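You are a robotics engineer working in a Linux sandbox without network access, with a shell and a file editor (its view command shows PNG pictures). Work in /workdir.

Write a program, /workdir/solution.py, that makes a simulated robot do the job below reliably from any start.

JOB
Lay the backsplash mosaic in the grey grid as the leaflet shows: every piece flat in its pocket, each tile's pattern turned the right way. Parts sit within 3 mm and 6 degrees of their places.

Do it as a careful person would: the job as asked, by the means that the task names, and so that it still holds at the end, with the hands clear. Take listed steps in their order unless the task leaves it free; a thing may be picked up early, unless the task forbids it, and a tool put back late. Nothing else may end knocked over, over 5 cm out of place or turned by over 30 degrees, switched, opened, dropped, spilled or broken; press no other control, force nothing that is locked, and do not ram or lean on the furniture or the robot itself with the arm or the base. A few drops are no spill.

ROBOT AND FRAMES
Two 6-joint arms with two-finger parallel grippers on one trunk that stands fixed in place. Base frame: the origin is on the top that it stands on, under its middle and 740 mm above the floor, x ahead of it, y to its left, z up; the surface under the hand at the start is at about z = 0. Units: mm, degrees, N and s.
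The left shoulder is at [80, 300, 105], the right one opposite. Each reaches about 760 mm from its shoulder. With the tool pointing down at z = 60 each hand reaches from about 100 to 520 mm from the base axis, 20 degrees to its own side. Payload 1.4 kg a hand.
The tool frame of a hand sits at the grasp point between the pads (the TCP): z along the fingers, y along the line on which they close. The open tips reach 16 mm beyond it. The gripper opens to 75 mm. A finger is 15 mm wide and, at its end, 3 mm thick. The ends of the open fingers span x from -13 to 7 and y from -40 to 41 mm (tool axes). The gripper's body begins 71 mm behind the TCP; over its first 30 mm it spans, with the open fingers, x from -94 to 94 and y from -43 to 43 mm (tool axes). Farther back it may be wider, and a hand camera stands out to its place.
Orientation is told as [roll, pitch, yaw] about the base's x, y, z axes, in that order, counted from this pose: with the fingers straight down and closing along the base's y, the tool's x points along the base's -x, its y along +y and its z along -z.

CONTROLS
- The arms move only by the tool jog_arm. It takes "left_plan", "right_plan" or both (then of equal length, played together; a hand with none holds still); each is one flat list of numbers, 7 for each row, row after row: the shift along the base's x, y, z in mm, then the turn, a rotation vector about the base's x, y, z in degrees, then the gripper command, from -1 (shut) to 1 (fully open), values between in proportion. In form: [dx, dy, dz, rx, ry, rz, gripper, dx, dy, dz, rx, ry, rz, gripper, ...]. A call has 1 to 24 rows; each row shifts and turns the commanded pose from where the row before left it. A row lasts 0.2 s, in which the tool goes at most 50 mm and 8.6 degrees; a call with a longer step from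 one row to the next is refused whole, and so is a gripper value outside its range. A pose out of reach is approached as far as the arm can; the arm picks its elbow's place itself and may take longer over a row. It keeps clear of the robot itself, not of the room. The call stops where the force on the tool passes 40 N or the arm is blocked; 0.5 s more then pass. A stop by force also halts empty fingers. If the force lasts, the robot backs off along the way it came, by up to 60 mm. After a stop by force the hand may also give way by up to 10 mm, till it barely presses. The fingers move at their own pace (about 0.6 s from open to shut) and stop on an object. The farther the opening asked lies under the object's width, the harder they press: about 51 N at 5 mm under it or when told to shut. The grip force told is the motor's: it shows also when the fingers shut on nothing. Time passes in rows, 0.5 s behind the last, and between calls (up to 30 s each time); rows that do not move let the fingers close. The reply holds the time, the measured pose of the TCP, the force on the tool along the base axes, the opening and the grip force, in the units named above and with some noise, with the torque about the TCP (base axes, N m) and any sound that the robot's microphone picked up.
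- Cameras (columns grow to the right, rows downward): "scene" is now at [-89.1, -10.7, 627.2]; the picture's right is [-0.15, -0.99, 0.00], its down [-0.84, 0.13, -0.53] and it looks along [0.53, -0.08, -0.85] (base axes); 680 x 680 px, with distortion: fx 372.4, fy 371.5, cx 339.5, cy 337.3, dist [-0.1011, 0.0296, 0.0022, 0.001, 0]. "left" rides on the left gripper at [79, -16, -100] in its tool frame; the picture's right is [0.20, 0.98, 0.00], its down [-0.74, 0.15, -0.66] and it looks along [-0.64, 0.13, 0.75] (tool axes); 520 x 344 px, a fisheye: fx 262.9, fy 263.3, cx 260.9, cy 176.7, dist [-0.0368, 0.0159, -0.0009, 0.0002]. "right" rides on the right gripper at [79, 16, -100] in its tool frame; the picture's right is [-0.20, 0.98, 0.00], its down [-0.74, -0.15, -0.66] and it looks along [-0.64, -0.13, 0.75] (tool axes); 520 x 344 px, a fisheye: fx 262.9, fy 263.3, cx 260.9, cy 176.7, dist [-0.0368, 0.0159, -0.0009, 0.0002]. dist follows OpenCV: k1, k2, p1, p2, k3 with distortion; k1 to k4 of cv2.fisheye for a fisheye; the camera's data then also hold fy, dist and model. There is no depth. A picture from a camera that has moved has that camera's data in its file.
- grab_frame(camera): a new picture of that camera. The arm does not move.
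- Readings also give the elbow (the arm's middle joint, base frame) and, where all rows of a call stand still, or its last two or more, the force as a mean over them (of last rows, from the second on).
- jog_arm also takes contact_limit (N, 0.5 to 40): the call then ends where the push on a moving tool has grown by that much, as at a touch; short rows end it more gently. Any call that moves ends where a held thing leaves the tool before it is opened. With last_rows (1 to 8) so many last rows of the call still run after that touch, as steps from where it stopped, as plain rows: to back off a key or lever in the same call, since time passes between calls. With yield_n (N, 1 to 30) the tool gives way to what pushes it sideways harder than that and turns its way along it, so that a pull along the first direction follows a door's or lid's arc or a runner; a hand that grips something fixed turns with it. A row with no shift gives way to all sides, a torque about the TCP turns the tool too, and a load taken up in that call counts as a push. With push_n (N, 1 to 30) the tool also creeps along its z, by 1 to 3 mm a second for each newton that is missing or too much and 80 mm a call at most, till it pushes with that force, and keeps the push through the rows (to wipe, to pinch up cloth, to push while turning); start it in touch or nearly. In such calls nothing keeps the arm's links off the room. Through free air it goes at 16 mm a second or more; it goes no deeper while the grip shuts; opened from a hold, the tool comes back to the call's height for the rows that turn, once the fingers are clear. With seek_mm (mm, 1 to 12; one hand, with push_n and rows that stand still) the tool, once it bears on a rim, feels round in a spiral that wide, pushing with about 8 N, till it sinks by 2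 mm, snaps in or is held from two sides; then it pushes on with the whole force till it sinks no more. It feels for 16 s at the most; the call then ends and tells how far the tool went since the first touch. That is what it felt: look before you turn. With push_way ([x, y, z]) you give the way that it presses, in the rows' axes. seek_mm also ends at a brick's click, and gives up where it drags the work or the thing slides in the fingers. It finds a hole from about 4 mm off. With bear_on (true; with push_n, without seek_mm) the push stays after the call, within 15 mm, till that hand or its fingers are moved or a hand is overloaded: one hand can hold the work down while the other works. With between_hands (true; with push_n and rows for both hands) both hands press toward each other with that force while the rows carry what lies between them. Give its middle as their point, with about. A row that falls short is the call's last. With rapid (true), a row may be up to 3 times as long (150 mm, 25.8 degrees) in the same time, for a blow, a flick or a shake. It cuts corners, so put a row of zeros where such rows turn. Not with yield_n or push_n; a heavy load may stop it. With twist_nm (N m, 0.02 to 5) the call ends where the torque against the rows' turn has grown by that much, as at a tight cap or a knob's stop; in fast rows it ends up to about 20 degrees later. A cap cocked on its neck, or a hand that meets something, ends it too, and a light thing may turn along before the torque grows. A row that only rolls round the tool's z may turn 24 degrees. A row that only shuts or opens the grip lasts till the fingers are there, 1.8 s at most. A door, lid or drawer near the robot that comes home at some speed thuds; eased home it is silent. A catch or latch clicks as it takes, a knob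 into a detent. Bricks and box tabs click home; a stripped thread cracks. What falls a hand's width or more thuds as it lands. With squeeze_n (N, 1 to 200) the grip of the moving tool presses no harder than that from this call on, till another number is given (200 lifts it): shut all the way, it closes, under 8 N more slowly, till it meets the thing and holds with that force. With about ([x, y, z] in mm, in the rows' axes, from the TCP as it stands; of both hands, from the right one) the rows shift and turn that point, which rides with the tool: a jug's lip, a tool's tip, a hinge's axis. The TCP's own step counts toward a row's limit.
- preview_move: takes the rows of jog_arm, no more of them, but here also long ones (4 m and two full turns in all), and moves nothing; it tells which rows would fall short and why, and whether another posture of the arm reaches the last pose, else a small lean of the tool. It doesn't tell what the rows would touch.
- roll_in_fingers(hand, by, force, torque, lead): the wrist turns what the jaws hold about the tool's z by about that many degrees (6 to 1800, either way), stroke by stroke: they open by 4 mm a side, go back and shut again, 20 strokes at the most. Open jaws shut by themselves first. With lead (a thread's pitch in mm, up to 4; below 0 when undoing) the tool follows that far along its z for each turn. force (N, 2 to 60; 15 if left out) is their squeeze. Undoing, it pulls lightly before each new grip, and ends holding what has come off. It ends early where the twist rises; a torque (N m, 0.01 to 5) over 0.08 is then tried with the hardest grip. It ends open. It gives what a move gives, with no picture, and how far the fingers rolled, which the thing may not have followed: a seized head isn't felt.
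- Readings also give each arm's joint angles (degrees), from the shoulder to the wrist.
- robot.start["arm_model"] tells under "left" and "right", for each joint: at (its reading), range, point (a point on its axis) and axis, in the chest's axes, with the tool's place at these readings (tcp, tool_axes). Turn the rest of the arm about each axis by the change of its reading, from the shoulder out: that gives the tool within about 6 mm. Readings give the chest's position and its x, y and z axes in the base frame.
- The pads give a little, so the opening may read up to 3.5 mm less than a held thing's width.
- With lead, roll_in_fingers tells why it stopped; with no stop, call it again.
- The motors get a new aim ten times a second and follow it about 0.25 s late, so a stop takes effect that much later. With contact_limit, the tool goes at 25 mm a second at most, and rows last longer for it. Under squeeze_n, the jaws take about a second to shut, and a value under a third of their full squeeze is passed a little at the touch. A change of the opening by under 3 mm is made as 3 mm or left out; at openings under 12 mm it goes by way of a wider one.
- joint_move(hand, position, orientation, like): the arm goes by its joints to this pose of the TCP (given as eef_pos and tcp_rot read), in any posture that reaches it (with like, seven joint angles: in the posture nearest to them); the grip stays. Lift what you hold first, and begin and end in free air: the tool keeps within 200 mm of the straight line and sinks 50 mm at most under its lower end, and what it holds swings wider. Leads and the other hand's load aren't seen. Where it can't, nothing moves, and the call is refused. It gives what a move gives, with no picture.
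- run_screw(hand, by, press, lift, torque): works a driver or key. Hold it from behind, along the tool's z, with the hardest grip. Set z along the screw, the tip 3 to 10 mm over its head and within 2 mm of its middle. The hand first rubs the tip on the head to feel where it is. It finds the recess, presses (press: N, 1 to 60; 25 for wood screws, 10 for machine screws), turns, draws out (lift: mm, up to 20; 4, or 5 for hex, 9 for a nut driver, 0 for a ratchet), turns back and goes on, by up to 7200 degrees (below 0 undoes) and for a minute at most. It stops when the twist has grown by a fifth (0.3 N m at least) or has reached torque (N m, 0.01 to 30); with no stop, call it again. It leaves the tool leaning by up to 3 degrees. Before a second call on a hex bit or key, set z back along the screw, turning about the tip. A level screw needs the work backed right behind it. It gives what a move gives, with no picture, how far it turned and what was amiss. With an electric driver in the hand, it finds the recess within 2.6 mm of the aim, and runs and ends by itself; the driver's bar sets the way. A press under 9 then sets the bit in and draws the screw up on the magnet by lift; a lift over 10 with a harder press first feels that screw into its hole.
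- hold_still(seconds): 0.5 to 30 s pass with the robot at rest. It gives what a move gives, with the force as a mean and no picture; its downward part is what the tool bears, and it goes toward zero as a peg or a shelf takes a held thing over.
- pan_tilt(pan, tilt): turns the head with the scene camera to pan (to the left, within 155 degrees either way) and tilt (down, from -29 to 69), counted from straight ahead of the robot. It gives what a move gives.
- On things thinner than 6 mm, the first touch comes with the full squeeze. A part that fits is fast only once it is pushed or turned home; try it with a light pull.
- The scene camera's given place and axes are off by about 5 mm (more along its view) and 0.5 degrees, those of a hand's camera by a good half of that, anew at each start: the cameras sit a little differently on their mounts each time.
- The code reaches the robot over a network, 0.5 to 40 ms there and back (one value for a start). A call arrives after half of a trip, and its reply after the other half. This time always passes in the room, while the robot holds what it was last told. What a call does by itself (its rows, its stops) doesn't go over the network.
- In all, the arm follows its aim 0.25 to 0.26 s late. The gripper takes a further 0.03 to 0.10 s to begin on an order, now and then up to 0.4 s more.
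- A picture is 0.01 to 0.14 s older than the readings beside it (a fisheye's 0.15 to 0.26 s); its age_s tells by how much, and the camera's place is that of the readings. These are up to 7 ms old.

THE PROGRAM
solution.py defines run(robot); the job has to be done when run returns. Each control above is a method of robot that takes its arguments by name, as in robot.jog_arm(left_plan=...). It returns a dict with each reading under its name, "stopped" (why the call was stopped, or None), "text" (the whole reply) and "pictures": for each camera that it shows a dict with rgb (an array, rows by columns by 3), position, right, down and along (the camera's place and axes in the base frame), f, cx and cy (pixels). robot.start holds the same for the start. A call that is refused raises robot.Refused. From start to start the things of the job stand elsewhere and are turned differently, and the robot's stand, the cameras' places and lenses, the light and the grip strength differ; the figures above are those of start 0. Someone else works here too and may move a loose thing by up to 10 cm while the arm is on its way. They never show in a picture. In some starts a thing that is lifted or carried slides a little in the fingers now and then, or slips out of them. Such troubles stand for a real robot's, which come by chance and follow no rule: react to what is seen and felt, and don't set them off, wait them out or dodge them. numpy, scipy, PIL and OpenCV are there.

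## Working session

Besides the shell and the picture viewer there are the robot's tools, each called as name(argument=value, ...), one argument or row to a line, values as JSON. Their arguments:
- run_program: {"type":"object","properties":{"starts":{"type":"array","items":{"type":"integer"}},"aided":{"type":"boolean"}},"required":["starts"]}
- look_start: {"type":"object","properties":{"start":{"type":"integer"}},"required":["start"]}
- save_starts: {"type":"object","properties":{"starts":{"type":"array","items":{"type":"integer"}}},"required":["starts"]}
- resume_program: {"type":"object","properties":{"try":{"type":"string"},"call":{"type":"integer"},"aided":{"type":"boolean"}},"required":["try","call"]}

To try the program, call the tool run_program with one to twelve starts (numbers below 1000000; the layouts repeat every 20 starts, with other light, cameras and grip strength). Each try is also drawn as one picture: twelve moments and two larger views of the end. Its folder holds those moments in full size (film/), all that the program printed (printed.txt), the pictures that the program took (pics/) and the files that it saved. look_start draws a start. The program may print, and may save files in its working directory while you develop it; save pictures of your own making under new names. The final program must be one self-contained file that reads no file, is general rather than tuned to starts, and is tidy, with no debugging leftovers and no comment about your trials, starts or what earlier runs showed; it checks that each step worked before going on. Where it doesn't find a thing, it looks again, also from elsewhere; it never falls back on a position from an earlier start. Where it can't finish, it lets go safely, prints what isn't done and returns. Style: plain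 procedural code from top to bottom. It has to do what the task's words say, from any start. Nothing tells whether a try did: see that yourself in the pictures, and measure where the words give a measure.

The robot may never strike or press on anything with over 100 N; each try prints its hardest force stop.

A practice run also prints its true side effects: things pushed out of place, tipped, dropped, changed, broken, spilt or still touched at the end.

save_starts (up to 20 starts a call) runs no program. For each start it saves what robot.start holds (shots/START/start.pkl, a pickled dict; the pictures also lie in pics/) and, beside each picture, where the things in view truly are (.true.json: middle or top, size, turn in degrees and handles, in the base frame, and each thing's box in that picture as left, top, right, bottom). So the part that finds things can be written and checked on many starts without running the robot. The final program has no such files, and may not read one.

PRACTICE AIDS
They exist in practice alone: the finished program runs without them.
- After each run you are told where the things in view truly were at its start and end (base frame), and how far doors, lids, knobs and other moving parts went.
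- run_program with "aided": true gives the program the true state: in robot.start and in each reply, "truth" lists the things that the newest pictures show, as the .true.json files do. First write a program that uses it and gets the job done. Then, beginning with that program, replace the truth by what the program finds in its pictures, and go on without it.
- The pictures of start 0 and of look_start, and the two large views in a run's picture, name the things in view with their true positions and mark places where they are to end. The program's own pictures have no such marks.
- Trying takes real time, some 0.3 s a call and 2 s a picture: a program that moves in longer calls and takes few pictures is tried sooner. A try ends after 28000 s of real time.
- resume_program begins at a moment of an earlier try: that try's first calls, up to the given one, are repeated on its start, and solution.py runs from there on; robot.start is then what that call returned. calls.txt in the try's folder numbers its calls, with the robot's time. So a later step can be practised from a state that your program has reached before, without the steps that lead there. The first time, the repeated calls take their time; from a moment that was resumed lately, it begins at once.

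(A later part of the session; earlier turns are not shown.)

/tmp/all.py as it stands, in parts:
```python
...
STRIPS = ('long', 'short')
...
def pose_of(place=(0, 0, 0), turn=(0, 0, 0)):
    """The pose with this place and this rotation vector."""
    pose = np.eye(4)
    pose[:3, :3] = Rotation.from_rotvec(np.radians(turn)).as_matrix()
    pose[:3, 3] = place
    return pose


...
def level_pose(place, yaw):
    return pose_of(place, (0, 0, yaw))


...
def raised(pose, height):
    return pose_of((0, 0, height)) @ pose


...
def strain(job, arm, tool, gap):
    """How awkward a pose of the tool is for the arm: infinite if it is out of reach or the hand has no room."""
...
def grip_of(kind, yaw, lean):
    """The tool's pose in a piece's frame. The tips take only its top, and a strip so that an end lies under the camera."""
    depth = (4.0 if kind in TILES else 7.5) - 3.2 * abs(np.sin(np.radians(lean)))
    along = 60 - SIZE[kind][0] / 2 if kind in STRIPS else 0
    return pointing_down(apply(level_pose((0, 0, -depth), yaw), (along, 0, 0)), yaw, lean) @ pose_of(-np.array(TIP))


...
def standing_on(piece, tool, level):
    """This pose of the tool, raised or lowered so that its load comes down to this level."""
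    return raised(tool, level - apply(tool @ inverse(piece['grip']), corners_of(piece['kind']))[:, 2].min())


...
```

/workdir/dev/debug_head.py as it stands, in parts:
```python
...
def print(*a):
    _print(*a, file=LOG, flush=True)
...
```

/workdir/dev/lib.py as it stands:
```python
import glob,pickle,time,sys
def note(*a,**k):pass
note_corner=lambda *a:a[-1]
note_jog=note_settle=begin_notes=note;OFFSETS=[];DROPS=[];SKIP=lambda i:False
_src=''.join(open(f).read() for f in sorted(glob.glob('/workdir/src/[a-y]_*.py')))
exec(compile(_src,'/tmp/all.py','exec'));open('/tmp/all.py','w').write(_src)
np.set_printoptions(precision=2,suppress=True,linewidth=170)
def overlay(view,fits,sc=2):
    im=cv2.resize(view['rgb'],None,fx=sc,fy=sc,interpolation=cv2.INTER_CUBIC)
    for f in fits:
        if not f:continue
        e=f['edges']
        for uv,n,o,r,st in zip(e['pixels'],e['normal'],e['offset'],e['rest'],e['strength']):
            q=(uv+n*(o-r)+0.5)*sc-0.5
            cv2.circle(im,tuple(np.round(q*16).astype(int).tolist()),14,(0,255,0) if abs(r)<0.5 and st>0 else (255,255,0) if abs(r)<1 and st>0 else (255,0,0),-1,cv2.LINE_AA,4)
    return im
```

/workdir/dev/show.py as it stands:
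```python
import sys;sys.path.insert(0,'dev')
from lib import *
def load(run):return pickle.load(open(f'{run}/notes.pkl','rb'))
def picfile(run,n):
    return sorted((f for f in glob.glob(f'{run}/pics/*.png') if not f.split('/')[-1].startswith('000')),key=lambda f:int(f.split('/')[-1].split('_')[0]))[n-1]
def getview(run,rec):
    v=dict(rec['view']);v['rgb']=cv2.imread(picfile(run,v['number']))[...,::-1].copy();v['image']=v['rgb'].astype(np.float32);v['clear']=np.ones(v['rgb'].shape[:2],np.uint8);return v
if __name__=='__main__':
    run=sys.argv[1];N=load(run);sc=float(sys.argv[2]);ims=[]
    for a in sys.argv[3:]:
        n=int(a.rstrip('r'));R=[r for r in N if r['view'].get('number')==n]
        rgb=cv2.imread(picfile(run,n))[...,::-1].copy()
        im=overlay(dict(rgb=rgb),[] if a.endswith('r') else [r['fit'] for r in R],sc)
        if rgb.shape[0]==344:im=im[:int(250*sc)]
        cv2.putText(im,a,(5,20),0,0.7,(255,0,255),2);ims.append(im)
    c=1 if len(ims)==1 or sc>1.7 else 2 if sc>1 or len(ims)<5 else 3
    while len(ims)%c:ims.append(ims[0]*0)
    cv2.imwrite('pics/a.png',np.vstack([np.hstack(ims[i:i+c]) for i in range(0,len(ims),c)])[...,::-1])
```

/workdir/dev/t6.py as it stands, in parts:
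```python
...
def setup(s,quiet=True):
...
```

```bash
cd /workdir && sed -n '/long piece at (-88, 0) (.left., -7, 0, 3.7/,/PUT BACK/p' runs/022_start75/log.txt | sed 's/  */ /g' | cut -c1-110 | tail -42; OMP_NUM_THREADS=1 python3 dev/show.py runs/022_start75 1.5 153 154 155 157
```

```text
long piece at (-88, 0) ('left', -7, 0, 3.7) [333. 286.] t 976.1 # 150
 #151 grid (0.96, 107) [ 0.27 0.42 -0.22 0.05 -0.04 0.07]
 locate long 0.77 1.0 [ 0.28 2.32 -1.2 -0.13 -0.56 -0.34] 32.8 1.0 34.0
 faults [np.float64(0.0)] [0.29]
 #152 grid (0.91, 17) [ 0.04 0.21 -0.35 0.09 0.03 0.03]
 #152 grid (0.9, 17) [ 0.18 0.42 -0.4 0.09 0.01 0.08]
 close 0.97 [ 0.01 0.4 -0.04 -0.02 0.13 0.18] [333.13 288.64 33.93] 0.1
 settle [ 0.42 0.46 -0.11 0.16 -0.35 0.12] [ 0. 0.05 -0.18 0.12 -0.04 -0.01]
 #153 grid (0.96, 1124) [ 1.22 1.01 0.24 0.05 -0.16 0.1 ]
 hand True 0.74 [ 1.33 -0.71 0.61 0. 0.9 0.26] gap 15.3
 slid? 0.96 [ 2.19 -0.46 3.34 -0.61 5.28 -0.52]
 #154 grid (0.96, 1057) [ 0.19 -0.18 0.47 -0.06 -0.14 0.04]
 hand False 0.95 [-0.01 0.02 0.13 0.07 -0.11 0.06] gap 15.3
 settle [ 0.68 -1.45 -0.07 -0.32 -0.07 0.11] [ 0. -0.05 -0.09 -0.02 0.04 0.03]
 settle [ 0.19 -0.57 0.57 -0.12 0.03 -0.11] [-0.01 -0.03 -0.11 -0.16 0.01 0.07]
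 #155 grid (0.93, 952) [ 0.17 0.57 -0.26 0.12 -0.02 -0.07]
 hand False 0.91 [-3.84 0.22 0.88 0.22 -0.6 0.2 ] gap 15.3
 servo [4.02 0.13] [4.03 0.22] [4.02 4. 5.83 5.81] 5
 #156 grid (0.96, 1076) [-0.27 0.07 0.33 -0.04 -0.06 -0.07]
 hand True 1.0 [ 0.14 -0.03 0.25 -0.14 0.08 -0.07] gap 15.3
 #157 grid (0.94, 1006) [-0.36 0.81 -2.14 0.04 0.14 0.04]
 hand False 0.98 [-0.09 0.08 0.22 0.08 -0.02 0.09] gap 15.3
 settle [ 0.36 -1.24 -0.88 -0.3 -0.07 -0.08] [-0.02 -0.01 -0.2 -0.12 -0.04 0.02]
 settle [ 0.17 -0.27 -0.44 -0.09 0.22 -0.25] [-0.02 0.01 -0.14 -0.28 -0.07 -0.01]
 #158 grid (0.94, 951) [ 0.37 -0.11 0.87 0.05 -0.1 -0.02]
 hand False 0.68 [-3.86 0.13 1.03 0.2 0.24 0.21] gap 15.3
 servo [ 3.04 -0.42] [3.06 0.63] [4.37 4.38 3.26 3.27] 5
 #159 grid (0.96, 1113) [ 0.19 0.09 0.08 -0.02 0.01 -0.01]
 hand True 0.84 [ 0.01 -0.03 0.47 -0.02 0.33 0.03] gap 15.3
 #160 grid (0.95, 1033) [-0.04 -0.07 0.27 0.01 -0.08 -0.01]
 hand False 1.0 [-0.15 0.1 0.3 0.05 0.1 0.09] gap 15.3
 settle [ 0.23 0.16 0.07 0.14 -0.19 0.12] [-0.07 0.07 -0.19 -0.26 -0.23 -0.16]
 #161 grid (0.93, 955) [ 0.18 0.26 0.17 0.07 -0.02 -0.03]
 hand False 0.66 [-3.89 0.22 0.9 0.23 0.09 0.21] gap 15.3
 servo [ 4.25 -0.48] [4.29 0.95] [4.9 4.81 5.67 5.58] 5
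 PUT BACK
```

View /workdir/pics/a.png

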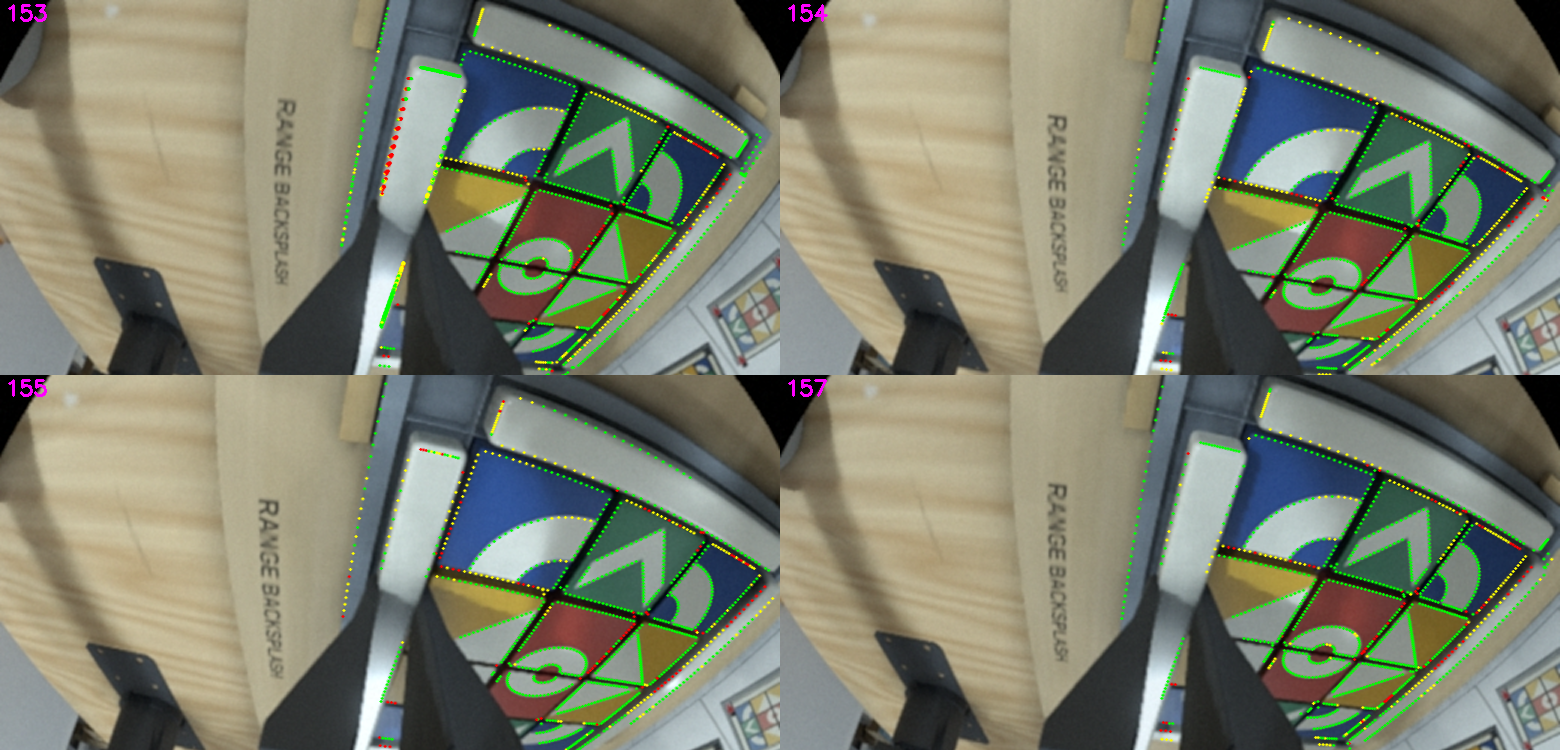

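```bash
cd /workdir && cat > dev/u3.py <<'EOF'
import sys;sys.path.insert(0,'dev')
from t6 import *
for s in map(int,sys.argv[1:]):
    job=setup(s);G=job['things'][0]['pose']
    job['things']=job['things'][:2]+[dict(kind=p['kind'],pose=p['pose'],pocket=p) for p in job['pockets'][:14]]
    for kind in STRIPS:
      for arm in job['arms']:
        out=[]
        for lean in (0,-14,14):
            piece=dict(kind=kind,grip=grip_of(kind,0,lean))
            for yaw in (90,270,0,180):
                best=(np.inf,)
                for x,way in product((0,-35,35),(-1,1)):
                    tool=standing_on(piece,G@level_pose((x,0,25),yaw)@pose_of(turn=(57*way,0,0))@piece['grip'],26)
                    best=min(best,(strain(job,arm,tool,24)+strain(job,arm,raised(tool,30),24),x,way))
                out.append('%.0f%s'%(best[0],'' if len(best)==1 else '(%d,%d)'%best[1:]))
            out.append('|')
        print(s,kind,arm['name'],*out,flush=True)
EOF
OMP_NUM_THREADS=1 timeout 560 python3 dev/u3.py 0 1 > /tmp/a1.txt & OMP_NUM_THREADS=1 timeout 560 python3 dev/u3.py 2 3 >/tmp/a2.txt; wait; cat /tmp/a1.txt /tmp/a2.txt
```

```text
0 long left inf 1(35,1) 1(35,-1) inf | inf 1(35,1) 5(35,-1) inf | inf 1(-35,1) 1(35,-1) 13(-35,1) |
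0 long right 7(-35,-1) inf 2(35,1) inf | 17(35,-1) inf 13(35,1) inf | 1(-35,-1) inf 1(35,1) inf |
0 short left inf 1(35,1) 1(35,-1) 17(-35,1) | inf 1(35,1) 2(35,-1) inf | inf 1(-35,1) 1(35,-1) 13(0,1) |
0 short right 2(-35,-1) inf 1(35,1) inf | 12(35,-1) inf 9(35,1) inf | 1(-35,-1) inf 1(35,1) inf |
1 long left inf 1(35,1) 1(35,-1) 3(-35,1) | inf 1(35,1) 1(35,-1) inf | inf inf 1(35,-1) 2(-35,1) |
1 long right 28(35,-1) inf 2(35,1) inf | inf inf 12(35,1) inf | 22(-35,-1) inf 1(35,1) inf |
1 short left inf 1(35,1) 1(35,-1) 2(-35,1) | inf 1(35,1) 1(35,-1) 9(-35,1) | inf inf 1(0,-1) 2(-35,1) |
1 short right 19(-35,-1) inf 1(35,1) inf | 53(35,-1) inf 8(35,1) inf | 7(-35,-1) inf 1(35,1) inf |
2 long left inf 1(35,1) 1(35,-1) inf | inf 1(35,1) 1(35,-1) inf | inf 1(-35,1) 1(35,-1) 4(-35,1) |
2 long right 10(35,-1) inf 1(35,1) inf | 19(35,-1) inf 5(35,1) inf | 3(-35,-1) inf 1(35,1) inf |
2 short left inf 1(0,1) 1(35,-1) 18(-35,1) | inf 1(35,1) 1(35,-1) inf | inf 2(-35,1) 1(0,-1) 5(0,1) |
2 short right 7(35,-1) inf 1(35,1) inf | 15(35,-1) inf 2(35,1) inf | 1(-35,-1) inf 1(0,1) inf |
3 long left inf 1(35,1) 1(35,-1) 5(-35,1) | inf 1(35,1) 1(35,-1) inf | inf inf 1(35,-1) 5(-35,1) |
3 long right 16(-35,-1) inf 2(35,1) inf | 35(35,-1) inf 14(35,1) inf | 5(-35,-1) inf 1(35,1) inf |
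3 short left inf 1(35,1) 1(35,-1) 5(-35,1) | inf 1(35,1) 1(35,-1) inf | inf inf 1(35,-1) 4(0,1) |
3 short right 11(-35,-1) inf 1(35,1) inf | 25(35,-1) inf 10(35,1) inf | 1(-35,-1) inf 1(35,1) inf |
```

```bash
cd /workdir; wc -l src/*.py; ls dev runs | head -120
```

```text
  271 src/a_base.py
  350 src/b_vision.py
  437 src/c_arm.py
  780 src/d_job.py
 1838 total
dev:
again.py
an1.py
an10.py
an11.py
an12.py
an13.py
an14.py
an15.py
an16.py
an17.py
an18.py
an19.py
an2.py
an3.py
an4.py
an5.py
an6.py
an7.py
an8.py
an9.py
ba.pkl
ba.py
brief.sh
build.py
cases.py
cr.py
crop.py
cube.py
cube2.py
cube3.py
data2.py
data3.py
data4.py
debug_head.py
exam.py
fin.py
fing.py
kin.py
kin0.py
lib.py
poses0.pkl
r1.py
r2.py
r3.py
r4.py
r5.py
r6.py
r7.py
r8.py
r9.py
rounds.py
s1.py
s2.py
s3.py
s4.py
s5.py
s6.py
sheet.py
show.py
sub.py
t1.py
t10.py
t2.py
t3.py
t4.py
t5.py
t6.py
t7.py
t7b.py
t8.py
t9.py
tee.py
tee2.py
u1.py
u2.py
u3.py
v1.py
v2.py
v3.py
vis.py
vis0.py
w1.py
x1.py
x10.py
x11.py
x12.py
x2.py
x3.py
x4.py
x5.py
x6.py
x7.py
x8.py
x9.py
y1.py
y10.py
y11.py
y12.py
y13.py
y14.py
y2.py
y3.py
y4.py
y5.py
y6.py
y7.py
y8.py
y9.py
z1.py
z2.py
z3.py
z4.py
z5.py
z6.py
z7.py
z8.py

runs:
002_start1
```

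```bash
cd /workdir; cat src/a_base.py
```

```text
"""Lay the backsplash mosaic of the leaflet in the grey grid.

The head camera finds the grid and the pieces. Each arm is then calibrated on the grid with its hand
camera, and every piece is picked, lowered into its pocket and checked under that camera.
Poses are 4 x 4 matrices in the base frame; units are mm and degrees.
"""
from functools import lru_cache
from itertools import combinations, permutations, product

import cv2
import numpy as np
from scipy.fft import irfft2, next_fast_len, rfft2
from scipy.ndimage import gaussian_filter1d
from scipy.optimize import linear_sum_assignment, lsq_linear
from scipy.spatial.transform import Rotation

# The things of the job. A piece's frame lies in the middle of its top face, the grid's on its floor.
TILES = ('blue', 'yellow', 'green', 'red')
STRIPS = ('long', 'short')
CORNERS = ('corner', 'toppled')  # a corner piece that stands, and one that lies on its side
SIZE = {'long': (204, 16, 15), 'short': (152, 16, 15), 'corner': (16, 16, 19), 'toppled': (19, 16, 16),
        **{kind: (48, 48, 10) for kind in TILES}}
TILE_ROUNDING, CORNER_ROUNDING = 0.8, 1.5
STRIP_RIM = np.array([0.3, 0.3, 1.4])  # how far in and down from its edges a strip's bright top seems to end
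SYMMETRY = {'grid': 180, 'long': 180, 'short': 180, 'corner': 90, 'toppled': 180, **{kind: 360 for kind in TILES}}
COLOUR = {'blue': (45, 80, 160), 'yellow': (215, 165, 45), 'green': (50, 135, 90), 'red': (175, 55, 50),
          'long': (220, 218, 205), 'short': (220, 218, 205), 'corner': (45, 45, 48), 'toppled': (45, 45, 48),
          'grid': (115, 130, 145), 'leaflet': (185, 190, 198), 'white': (225, 225, 215), 'wood': (180, 158, 115)}
SIDE_LIGHT = (0.64, 0.59, 0.48)
BOARD, STAND, FLOOR, RIM = 12.0, 19.0, 16.0, 21.0
GRID_INSIDE, GRID_OUTSIDE, BOARD_OUTSIDE = (99.0, 125.1), (105.8, 131.9), (160, 435)
RIBS_X, RIBS_Y = (-78, -26, 26, 78), (-104, -52, 0, 52, 104)
LEAFLET, LEAFLET_TILT, LEAFLET_FOOT = (150, 211), 60, 4.7

# The leaflet's steps: kind, place in the grid and turn of each piece.
STEPS = (
    (('blue', 52, 78, 180), ('yellow', 52, 26, 180), ('yellow', 52, -26, 90), ('blue', 52, -78, 90)),
    (('green', 0, 78, 0), ('red', 0, 26, 180), ('red', 0, -26, 0), ('green', 0, -78, 180)),
    (('blue', -52, 78, -90), ('yellow', -52, 26, -90), ('yellow', -52, -26, 0), ('blue', -52, -78, 0)),
    (('short', 0, 114, 0), ('short', 0, -114, 0), ('long', 88, 0, 90), ('long', -88, 0, 90)),
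    (('corner', 88, 114, 0), ('corner', 88, -114, 0), ('corner', -88, 114, 0), ('corner', -88, -114, 0)),
)

# The hand, in tool axes. The points of a finger and its slide are x, distance outward from its pad, and z.
DOWN = np.diag([-1.0, 1.0, -1.0])
OPEN = 75.0
FINGER_EDGES = (((6.02, 2.92, 16), (6.54, 7.42, -11.71), 1), ((6.54, 7.42, -11.71), (6.64, 21.13, -45), 1),
                ((-6.89, 0, 16), (-47.9, 0, -40), -1), ((6.02, 0, 16), (-6.89, 0, 16), -1))
FINGER_PARTS = (((6, 0, 16), (6, 3, 16), (-7, 0, 16), (-7, 3, 16),
                 (7, 0, -12), (7, 7.5, -12), (-27, 0, -12), (-27, 6, -12)),
                ((7, 0, -12), (7, 7.5, -12), (-27, 0, -12), (-27, 6, -12), (7, 0, -48), (7, 26, -48),
                 (-52, 0, -48), (7, 0, -75), (7, 26, -75), (-52, 0, -75)))
FINGER_SLIDE = ((7, 26, -48), (-94, 26, -54), (-94, 26, -75), (-20, 35, -70))
HAND_BODY = ((20, 43, -71), (-94, 43, -71), (-94, 43, -101), (100, 32, -83), (100, 32, -115))
TIP = (-0.4, 0, 16)
JOINTS = [0, 1, 3, 4, 5, 6]
LAG = np.array([0.07, 0.22, 0.1, 0.33, 0.4, 0.55])  # by how much friction holds each joint back

# Heights: of the hand over a piece while it looks, of a carried piece's underside, and of things beside the board.
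HOVER, CARRY, CLUTTER = 45, 47, 175


# ---------------------------------------------------------------- geometry

def pose_of(place=(0, 0, 0), turn=(0, 0, 0)):
    """The pose with this place and this rotation vector."""
    pose = np.eye(4)
    pose[:3, :3] = Rotation.from_rotvec(np.radians(turn)).as_matrix()
    pose[:3, 3] = place
    return pose


def pose_with_axes(place, axes):
    return pose_of(place, Rotation.from_matrix(np.transpose(axes)).as_rotvec(degrees=True))


def level_pose(place, yaw):
    return pose_of(place, (0, 0, yaw))


def inverse(pose):
    return np.linalg.inv(pose)


def apply(pose, points):
    return np.asarray(points, float) @ pose[:3, :3].T + pose[:3, 3]


def difference(a, b):
    """Shift and rotation vector that lead from pose b to pose a."""
    turn = Rotation.from_matrix(a[:3, :3] @ b[:3, :3].T).as_rotvec()
    return np.r_[a[:3, 3] - b[:3, 3], np.degrees(turn)]


def motion_about(pivot, change):
    """The motion that shifts the pivot by change[:3] and turns about it by change[3:]."""
    motion = pose_of(turn=change[3:])
    motion[:3, 3] = pivot + change[:3] - motion[:3, :3] @ pivot
    return motion


def raised(pose, height):
    return pose_of((0, 0, height)) @ pose


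def turned_towards(pose, reference, period):
    """The pose turned about its own z by whole periods, to come nearest to the reference."""
    turn = yaw_of(inverse(reference) @ pose)
    return pose @ level_pose((0, 0, 0), wrapped(turn, period) - turn)


def yaw_of(pose):
    return np.degrees(np.arctan2(pose[1, 0], pose[0, 0]))


def tilt_of(pose):
    return np.degrees(np.arccos(np.clip(pose[2, 2], -1, 1)))


def wrapped(angle, period=360):
    return (angle + period / 2) % period - period / 2


def unit(vectors):
    return vectors / (np.linalg.norm(vectors, axis=-1, keepdims=True) + 1e-12)


def filled(corners, steps):
    """Points along all the lines between these corners."""
    corners = np.array(corners, float)
    return np.vstack([(corners[:, None] * (steps - k) + corners * k).reshape(-1, 3) / steps for k in range(1, steps // 2 + 1)])


def spread(*sigmas):
    return np.diag(np.square(sigmas, dtype=float))


# ---------------------------------------------------------------- what the things look like

def is_white(kind, x, y):
    """Where a tile's pattern is white."""
    if kind == 'blue':
        return np.abs(np.hypot(x - 24, y - 24) - 26.15) < 9.75
    if kind == 'red':
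        return np.abs(np.hypot(x, y - 24) - 13.7) < 7.1
    if kind == 'yellow':
        return x + y > 6.05
    if kind == 'green':
        return (np.abs(x) < 20.1) & (y < 20 - 1.25 * np.abs(x)) & (y > 4.05 - 1.205 * np.abs(x))
    return np.zeros(np.shape(x), bool)


@lru_cache(None)
def blocks(kind):
    """The boxes that a thing is made of, as lowest and highest corner."""
    if kind == 'leaflet':
        return [(-np.r_[LEAFLET, 0.5], np.r_[LEAFLET, 0])]
    if kind != 'grid':
        x, y, z = np.array(SIZE[kind]) * (0.5, 0.5, 1)
        return [(np.array([-x, -y, -z]), np.array([x, y, 0]))]
    (ix, iy), (ox, oy), rim = GRID_INSIDE, GRID_OUTSIDE, RIM - FLOOR
    corners = [((-ox, -oy, BOARD - FLOOR), (ox, oy, 0))]
    for s in (-1, 1):
        corners += [((s * ix, -oy, 0), (s * ox, oy, rim)), ((-ix, s * iy, 0), (ix, s * oy, rim))]
    return [(np.minimum(a, b), np.maximum(a, b)) for a, b in corners]


def line(a, b, trust=1.0, margin=2.0, spacing=2.2, rib=False, bulge=(0, 0, 0)):
    """Samples along an edge: point, direction, bulge, how far it can be trusted, and whether it is a rib's flank.

    The points of a rounded edge lie on its axis, and the bulge leads from there to the middle of the rounding.
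    """
    a, b = np.array(a, float), np.array(b, float)
    length, way = np.linalg.norm(b - a), unit(b - a)
    along = np.linspace(margin, length - margin, max(3, int(length / spacing)))
    return np.c_[a + along[:, None] * way, np.tile(np.r_[way, bulge, trust, rib], (len(along), 1))]


def rectangle(x, y, z, trust=1.0, spacing=2.2):
    corners = [(x, y, z), (-x, y, z), (-x, -y, z), (x, -y, z)]
    return [line(corners[i - 1], corners[i], trust, spacing=spacing) for i in range(4)]


def arc(x, y, radius, first, last, count):
    a = np.radians(np.linspace(first, last, count))
    return np.c_[x + radius * np.cos(a), y + radius * np.sin(a), 0 * a, -np.sin(a), np.cos(a),
                 np.tile((0, 0, 0, 0, 1, 0), (count, 1))]


@lru_cache(None)
def outline(kind):
    """Samples of all the edges of a thing. Edges at its foot lie in shadow and are trusted less."""
    if kind == 'grid':
        rim = RIM - FLOOR
        edges = rectangle(*GRID_OUTSIDE, rim, 1, 4) + rectangle(*GRID_INSIDE, rim, 0.9, 4)
        edges += rectangle(*GRID_OUTSIDE, BOARD - FLOOR, 0.1, 4)
        for s in (-1, 1):
            edges += [line((x + s, -104 * s, 1.65), (x + s, 104 * s, 1.65), 0.4, 5, 6, True) for x in RIBS_X]
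            edges += [line((78 * s, y + s, 1.65), (-78 * s, y + s, 1.65), 0.4, 5, 6, True) for y in RIBS_Y]
        return np.vstack(edges)
    if kind == 'leaflet':
        return np.vstack(rectangle(*LEAFLET, 0, 1, 8))
    if kind in STRIPS:
        x, y, z = np.array(SIZE[kind]) * (0.5, 0.5, 0) - STRIP_RIM
        return np.vstack([line((s * x, -y, z), (s * x, y, z), 1, 2.5, 1) for s in (-1, 1)]
                         + [line((-x, s * y, z), (x, s * y, z), 1, 4, 3.5) for s in (-1, 1)])
    half, middle, edges = np.array(SIZE[kind]) / 2 - TILE_ROUNDING, (0, 0, -SIZE[kind][2] / 2), []
    for axis, i, j in product(range(3), (-1, 1), (-1, 1)):
        way, side = np.roll((1, 0, 0), axis), np.roll((0, i, j), axis)
        edges.append(line(middle + half * (side - way), middle + half * (side + way), (0.15, 0.4, 1)[side[2] + 1],
                          1.2, 2.2 if half @ way > 10 else 1.2, bulge=TILE_ROUNDING * unit(side)))
    if kind == 'blue':
        edges += [arc(24, 24, 16.4, 188, 262, 10), arc(24, 24, 35.9, 184, 266, 22)]
    if kind == 'red':
        edges += [arc(0, 24, 6.6, 195, 345, 10), arc(0, 24, 20.8, 186, 354, 28)]
    if kind == 'yellow':
        edges += [line((-17.95, 24, 0), (24, -17.95, 0), margin=4)]
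    if kind == 'green':
        for side in (-20.1, 20.1):
            edges += [line((0, 20, 0), (side, -5.1, 0)), line((0, 4.05, 0), (side, -20.2, 0), margin=3),
                      line((side, -5.1, 0), (side, -20.2, 0), margin=3)]
    return np.vstack(edges)


@lru_cache(None)
def probes(kind):
    """For each half of each border of a corner piece's faces: five rows of points that lead inward, and the normal."""
    half, rows, normals = np.array(SIZE[kind]) / 2, [], []
    for (up, out, along), i, j, k in product(permutations(np.eye(3)), (-1, 1), (-1, 1), (-1, 1)):
        across = out @ half - np.array([1.3, 2.1, 3.1, 4.1, 5.1])[:, None, None]
        lengths = (along @ half - 2.2) * np.array([0.2, 0.55, 0.9])[:, None]
        rows.append(i * up * half + j * out * across + k * along * lengths - (0, 0, half[2]))
        normals.append(i * up)
    return np.array(rows), np.array(normals)


def footprint(kind):
    """Points all over a piece's underside."""
    return np.mgrid[-0.4:0.5:0.2, -0.4:0.5:0.2, -1:0].reshape(3, -1).T * SIZE[kind]


def trace(eye, rays, things):
    """For each ray from the eye: the index of the thing that it meets (or -1), the colour and the distance."""
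    who, far = np.full(len(rays), -1), np.full(len(rays), 1e9)
    colour = np.tile(np.array(COLOUR['wood'], float), (len(rays), 1))
    for index, thing in enumerate(things):
        kind, back = thing['kind'], inverse(thing['pose'])
        origin, ways = apply(back, eye), rays @ back[:3, :3].T
        near = np.flatnonzero(origin @ origin - (ways @ origin) ** 2 < np.sum(np.square(blocks(kind)[0][0])) + 99)
        ways = np.where(np.abs(ways[near]) < 1e-9, 1e-9, ways[near])
        for low, high in blocks(kind) if len(near) else ():
            t1, t2 = (low - origin) / ways, (high - origin) / ways
            entries = np.minimum(t1, t2)
            t = entries.max(1)
            hit = (t < np.maximum(t1, t2).min(1)) & (t > 0) & (t < far[near])
            face, point = entries[hit].argmax(1), origin + ways[hit] * t[hit, None]
            shade = np.where(face[:, None] == 2, 1, 0.6 if kind == 'grid' else SIDE_LIGHT) * COLOUR[kind]
            shade[(face == 2) & (point[:, 2] > -1) & is_white(kind, point[:, 0], point[:, 1])] = COLOUR['white']
            who[near[hit]], colour[near[hit]], far[near[hit]] = index, shade, t[hit]
    return who, colour, far


def heights_under(points, things):
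    """Height of the highest of the things, or else of the board or the table, at each point."""
    eye = np.r_[points[:, :2].mean(0), 1e4]
    rays = unit(points - eye)
    far = trace(eye, rays, things)[2]
    on_board = (np.abs(apply(inverse(things[0]['pose']), points)[:, :2]) < BOARD_OUTSIDE).all(1)
    return np.maximum(eye[2] + far * rays[:, 2], BOARD * on_board)
```

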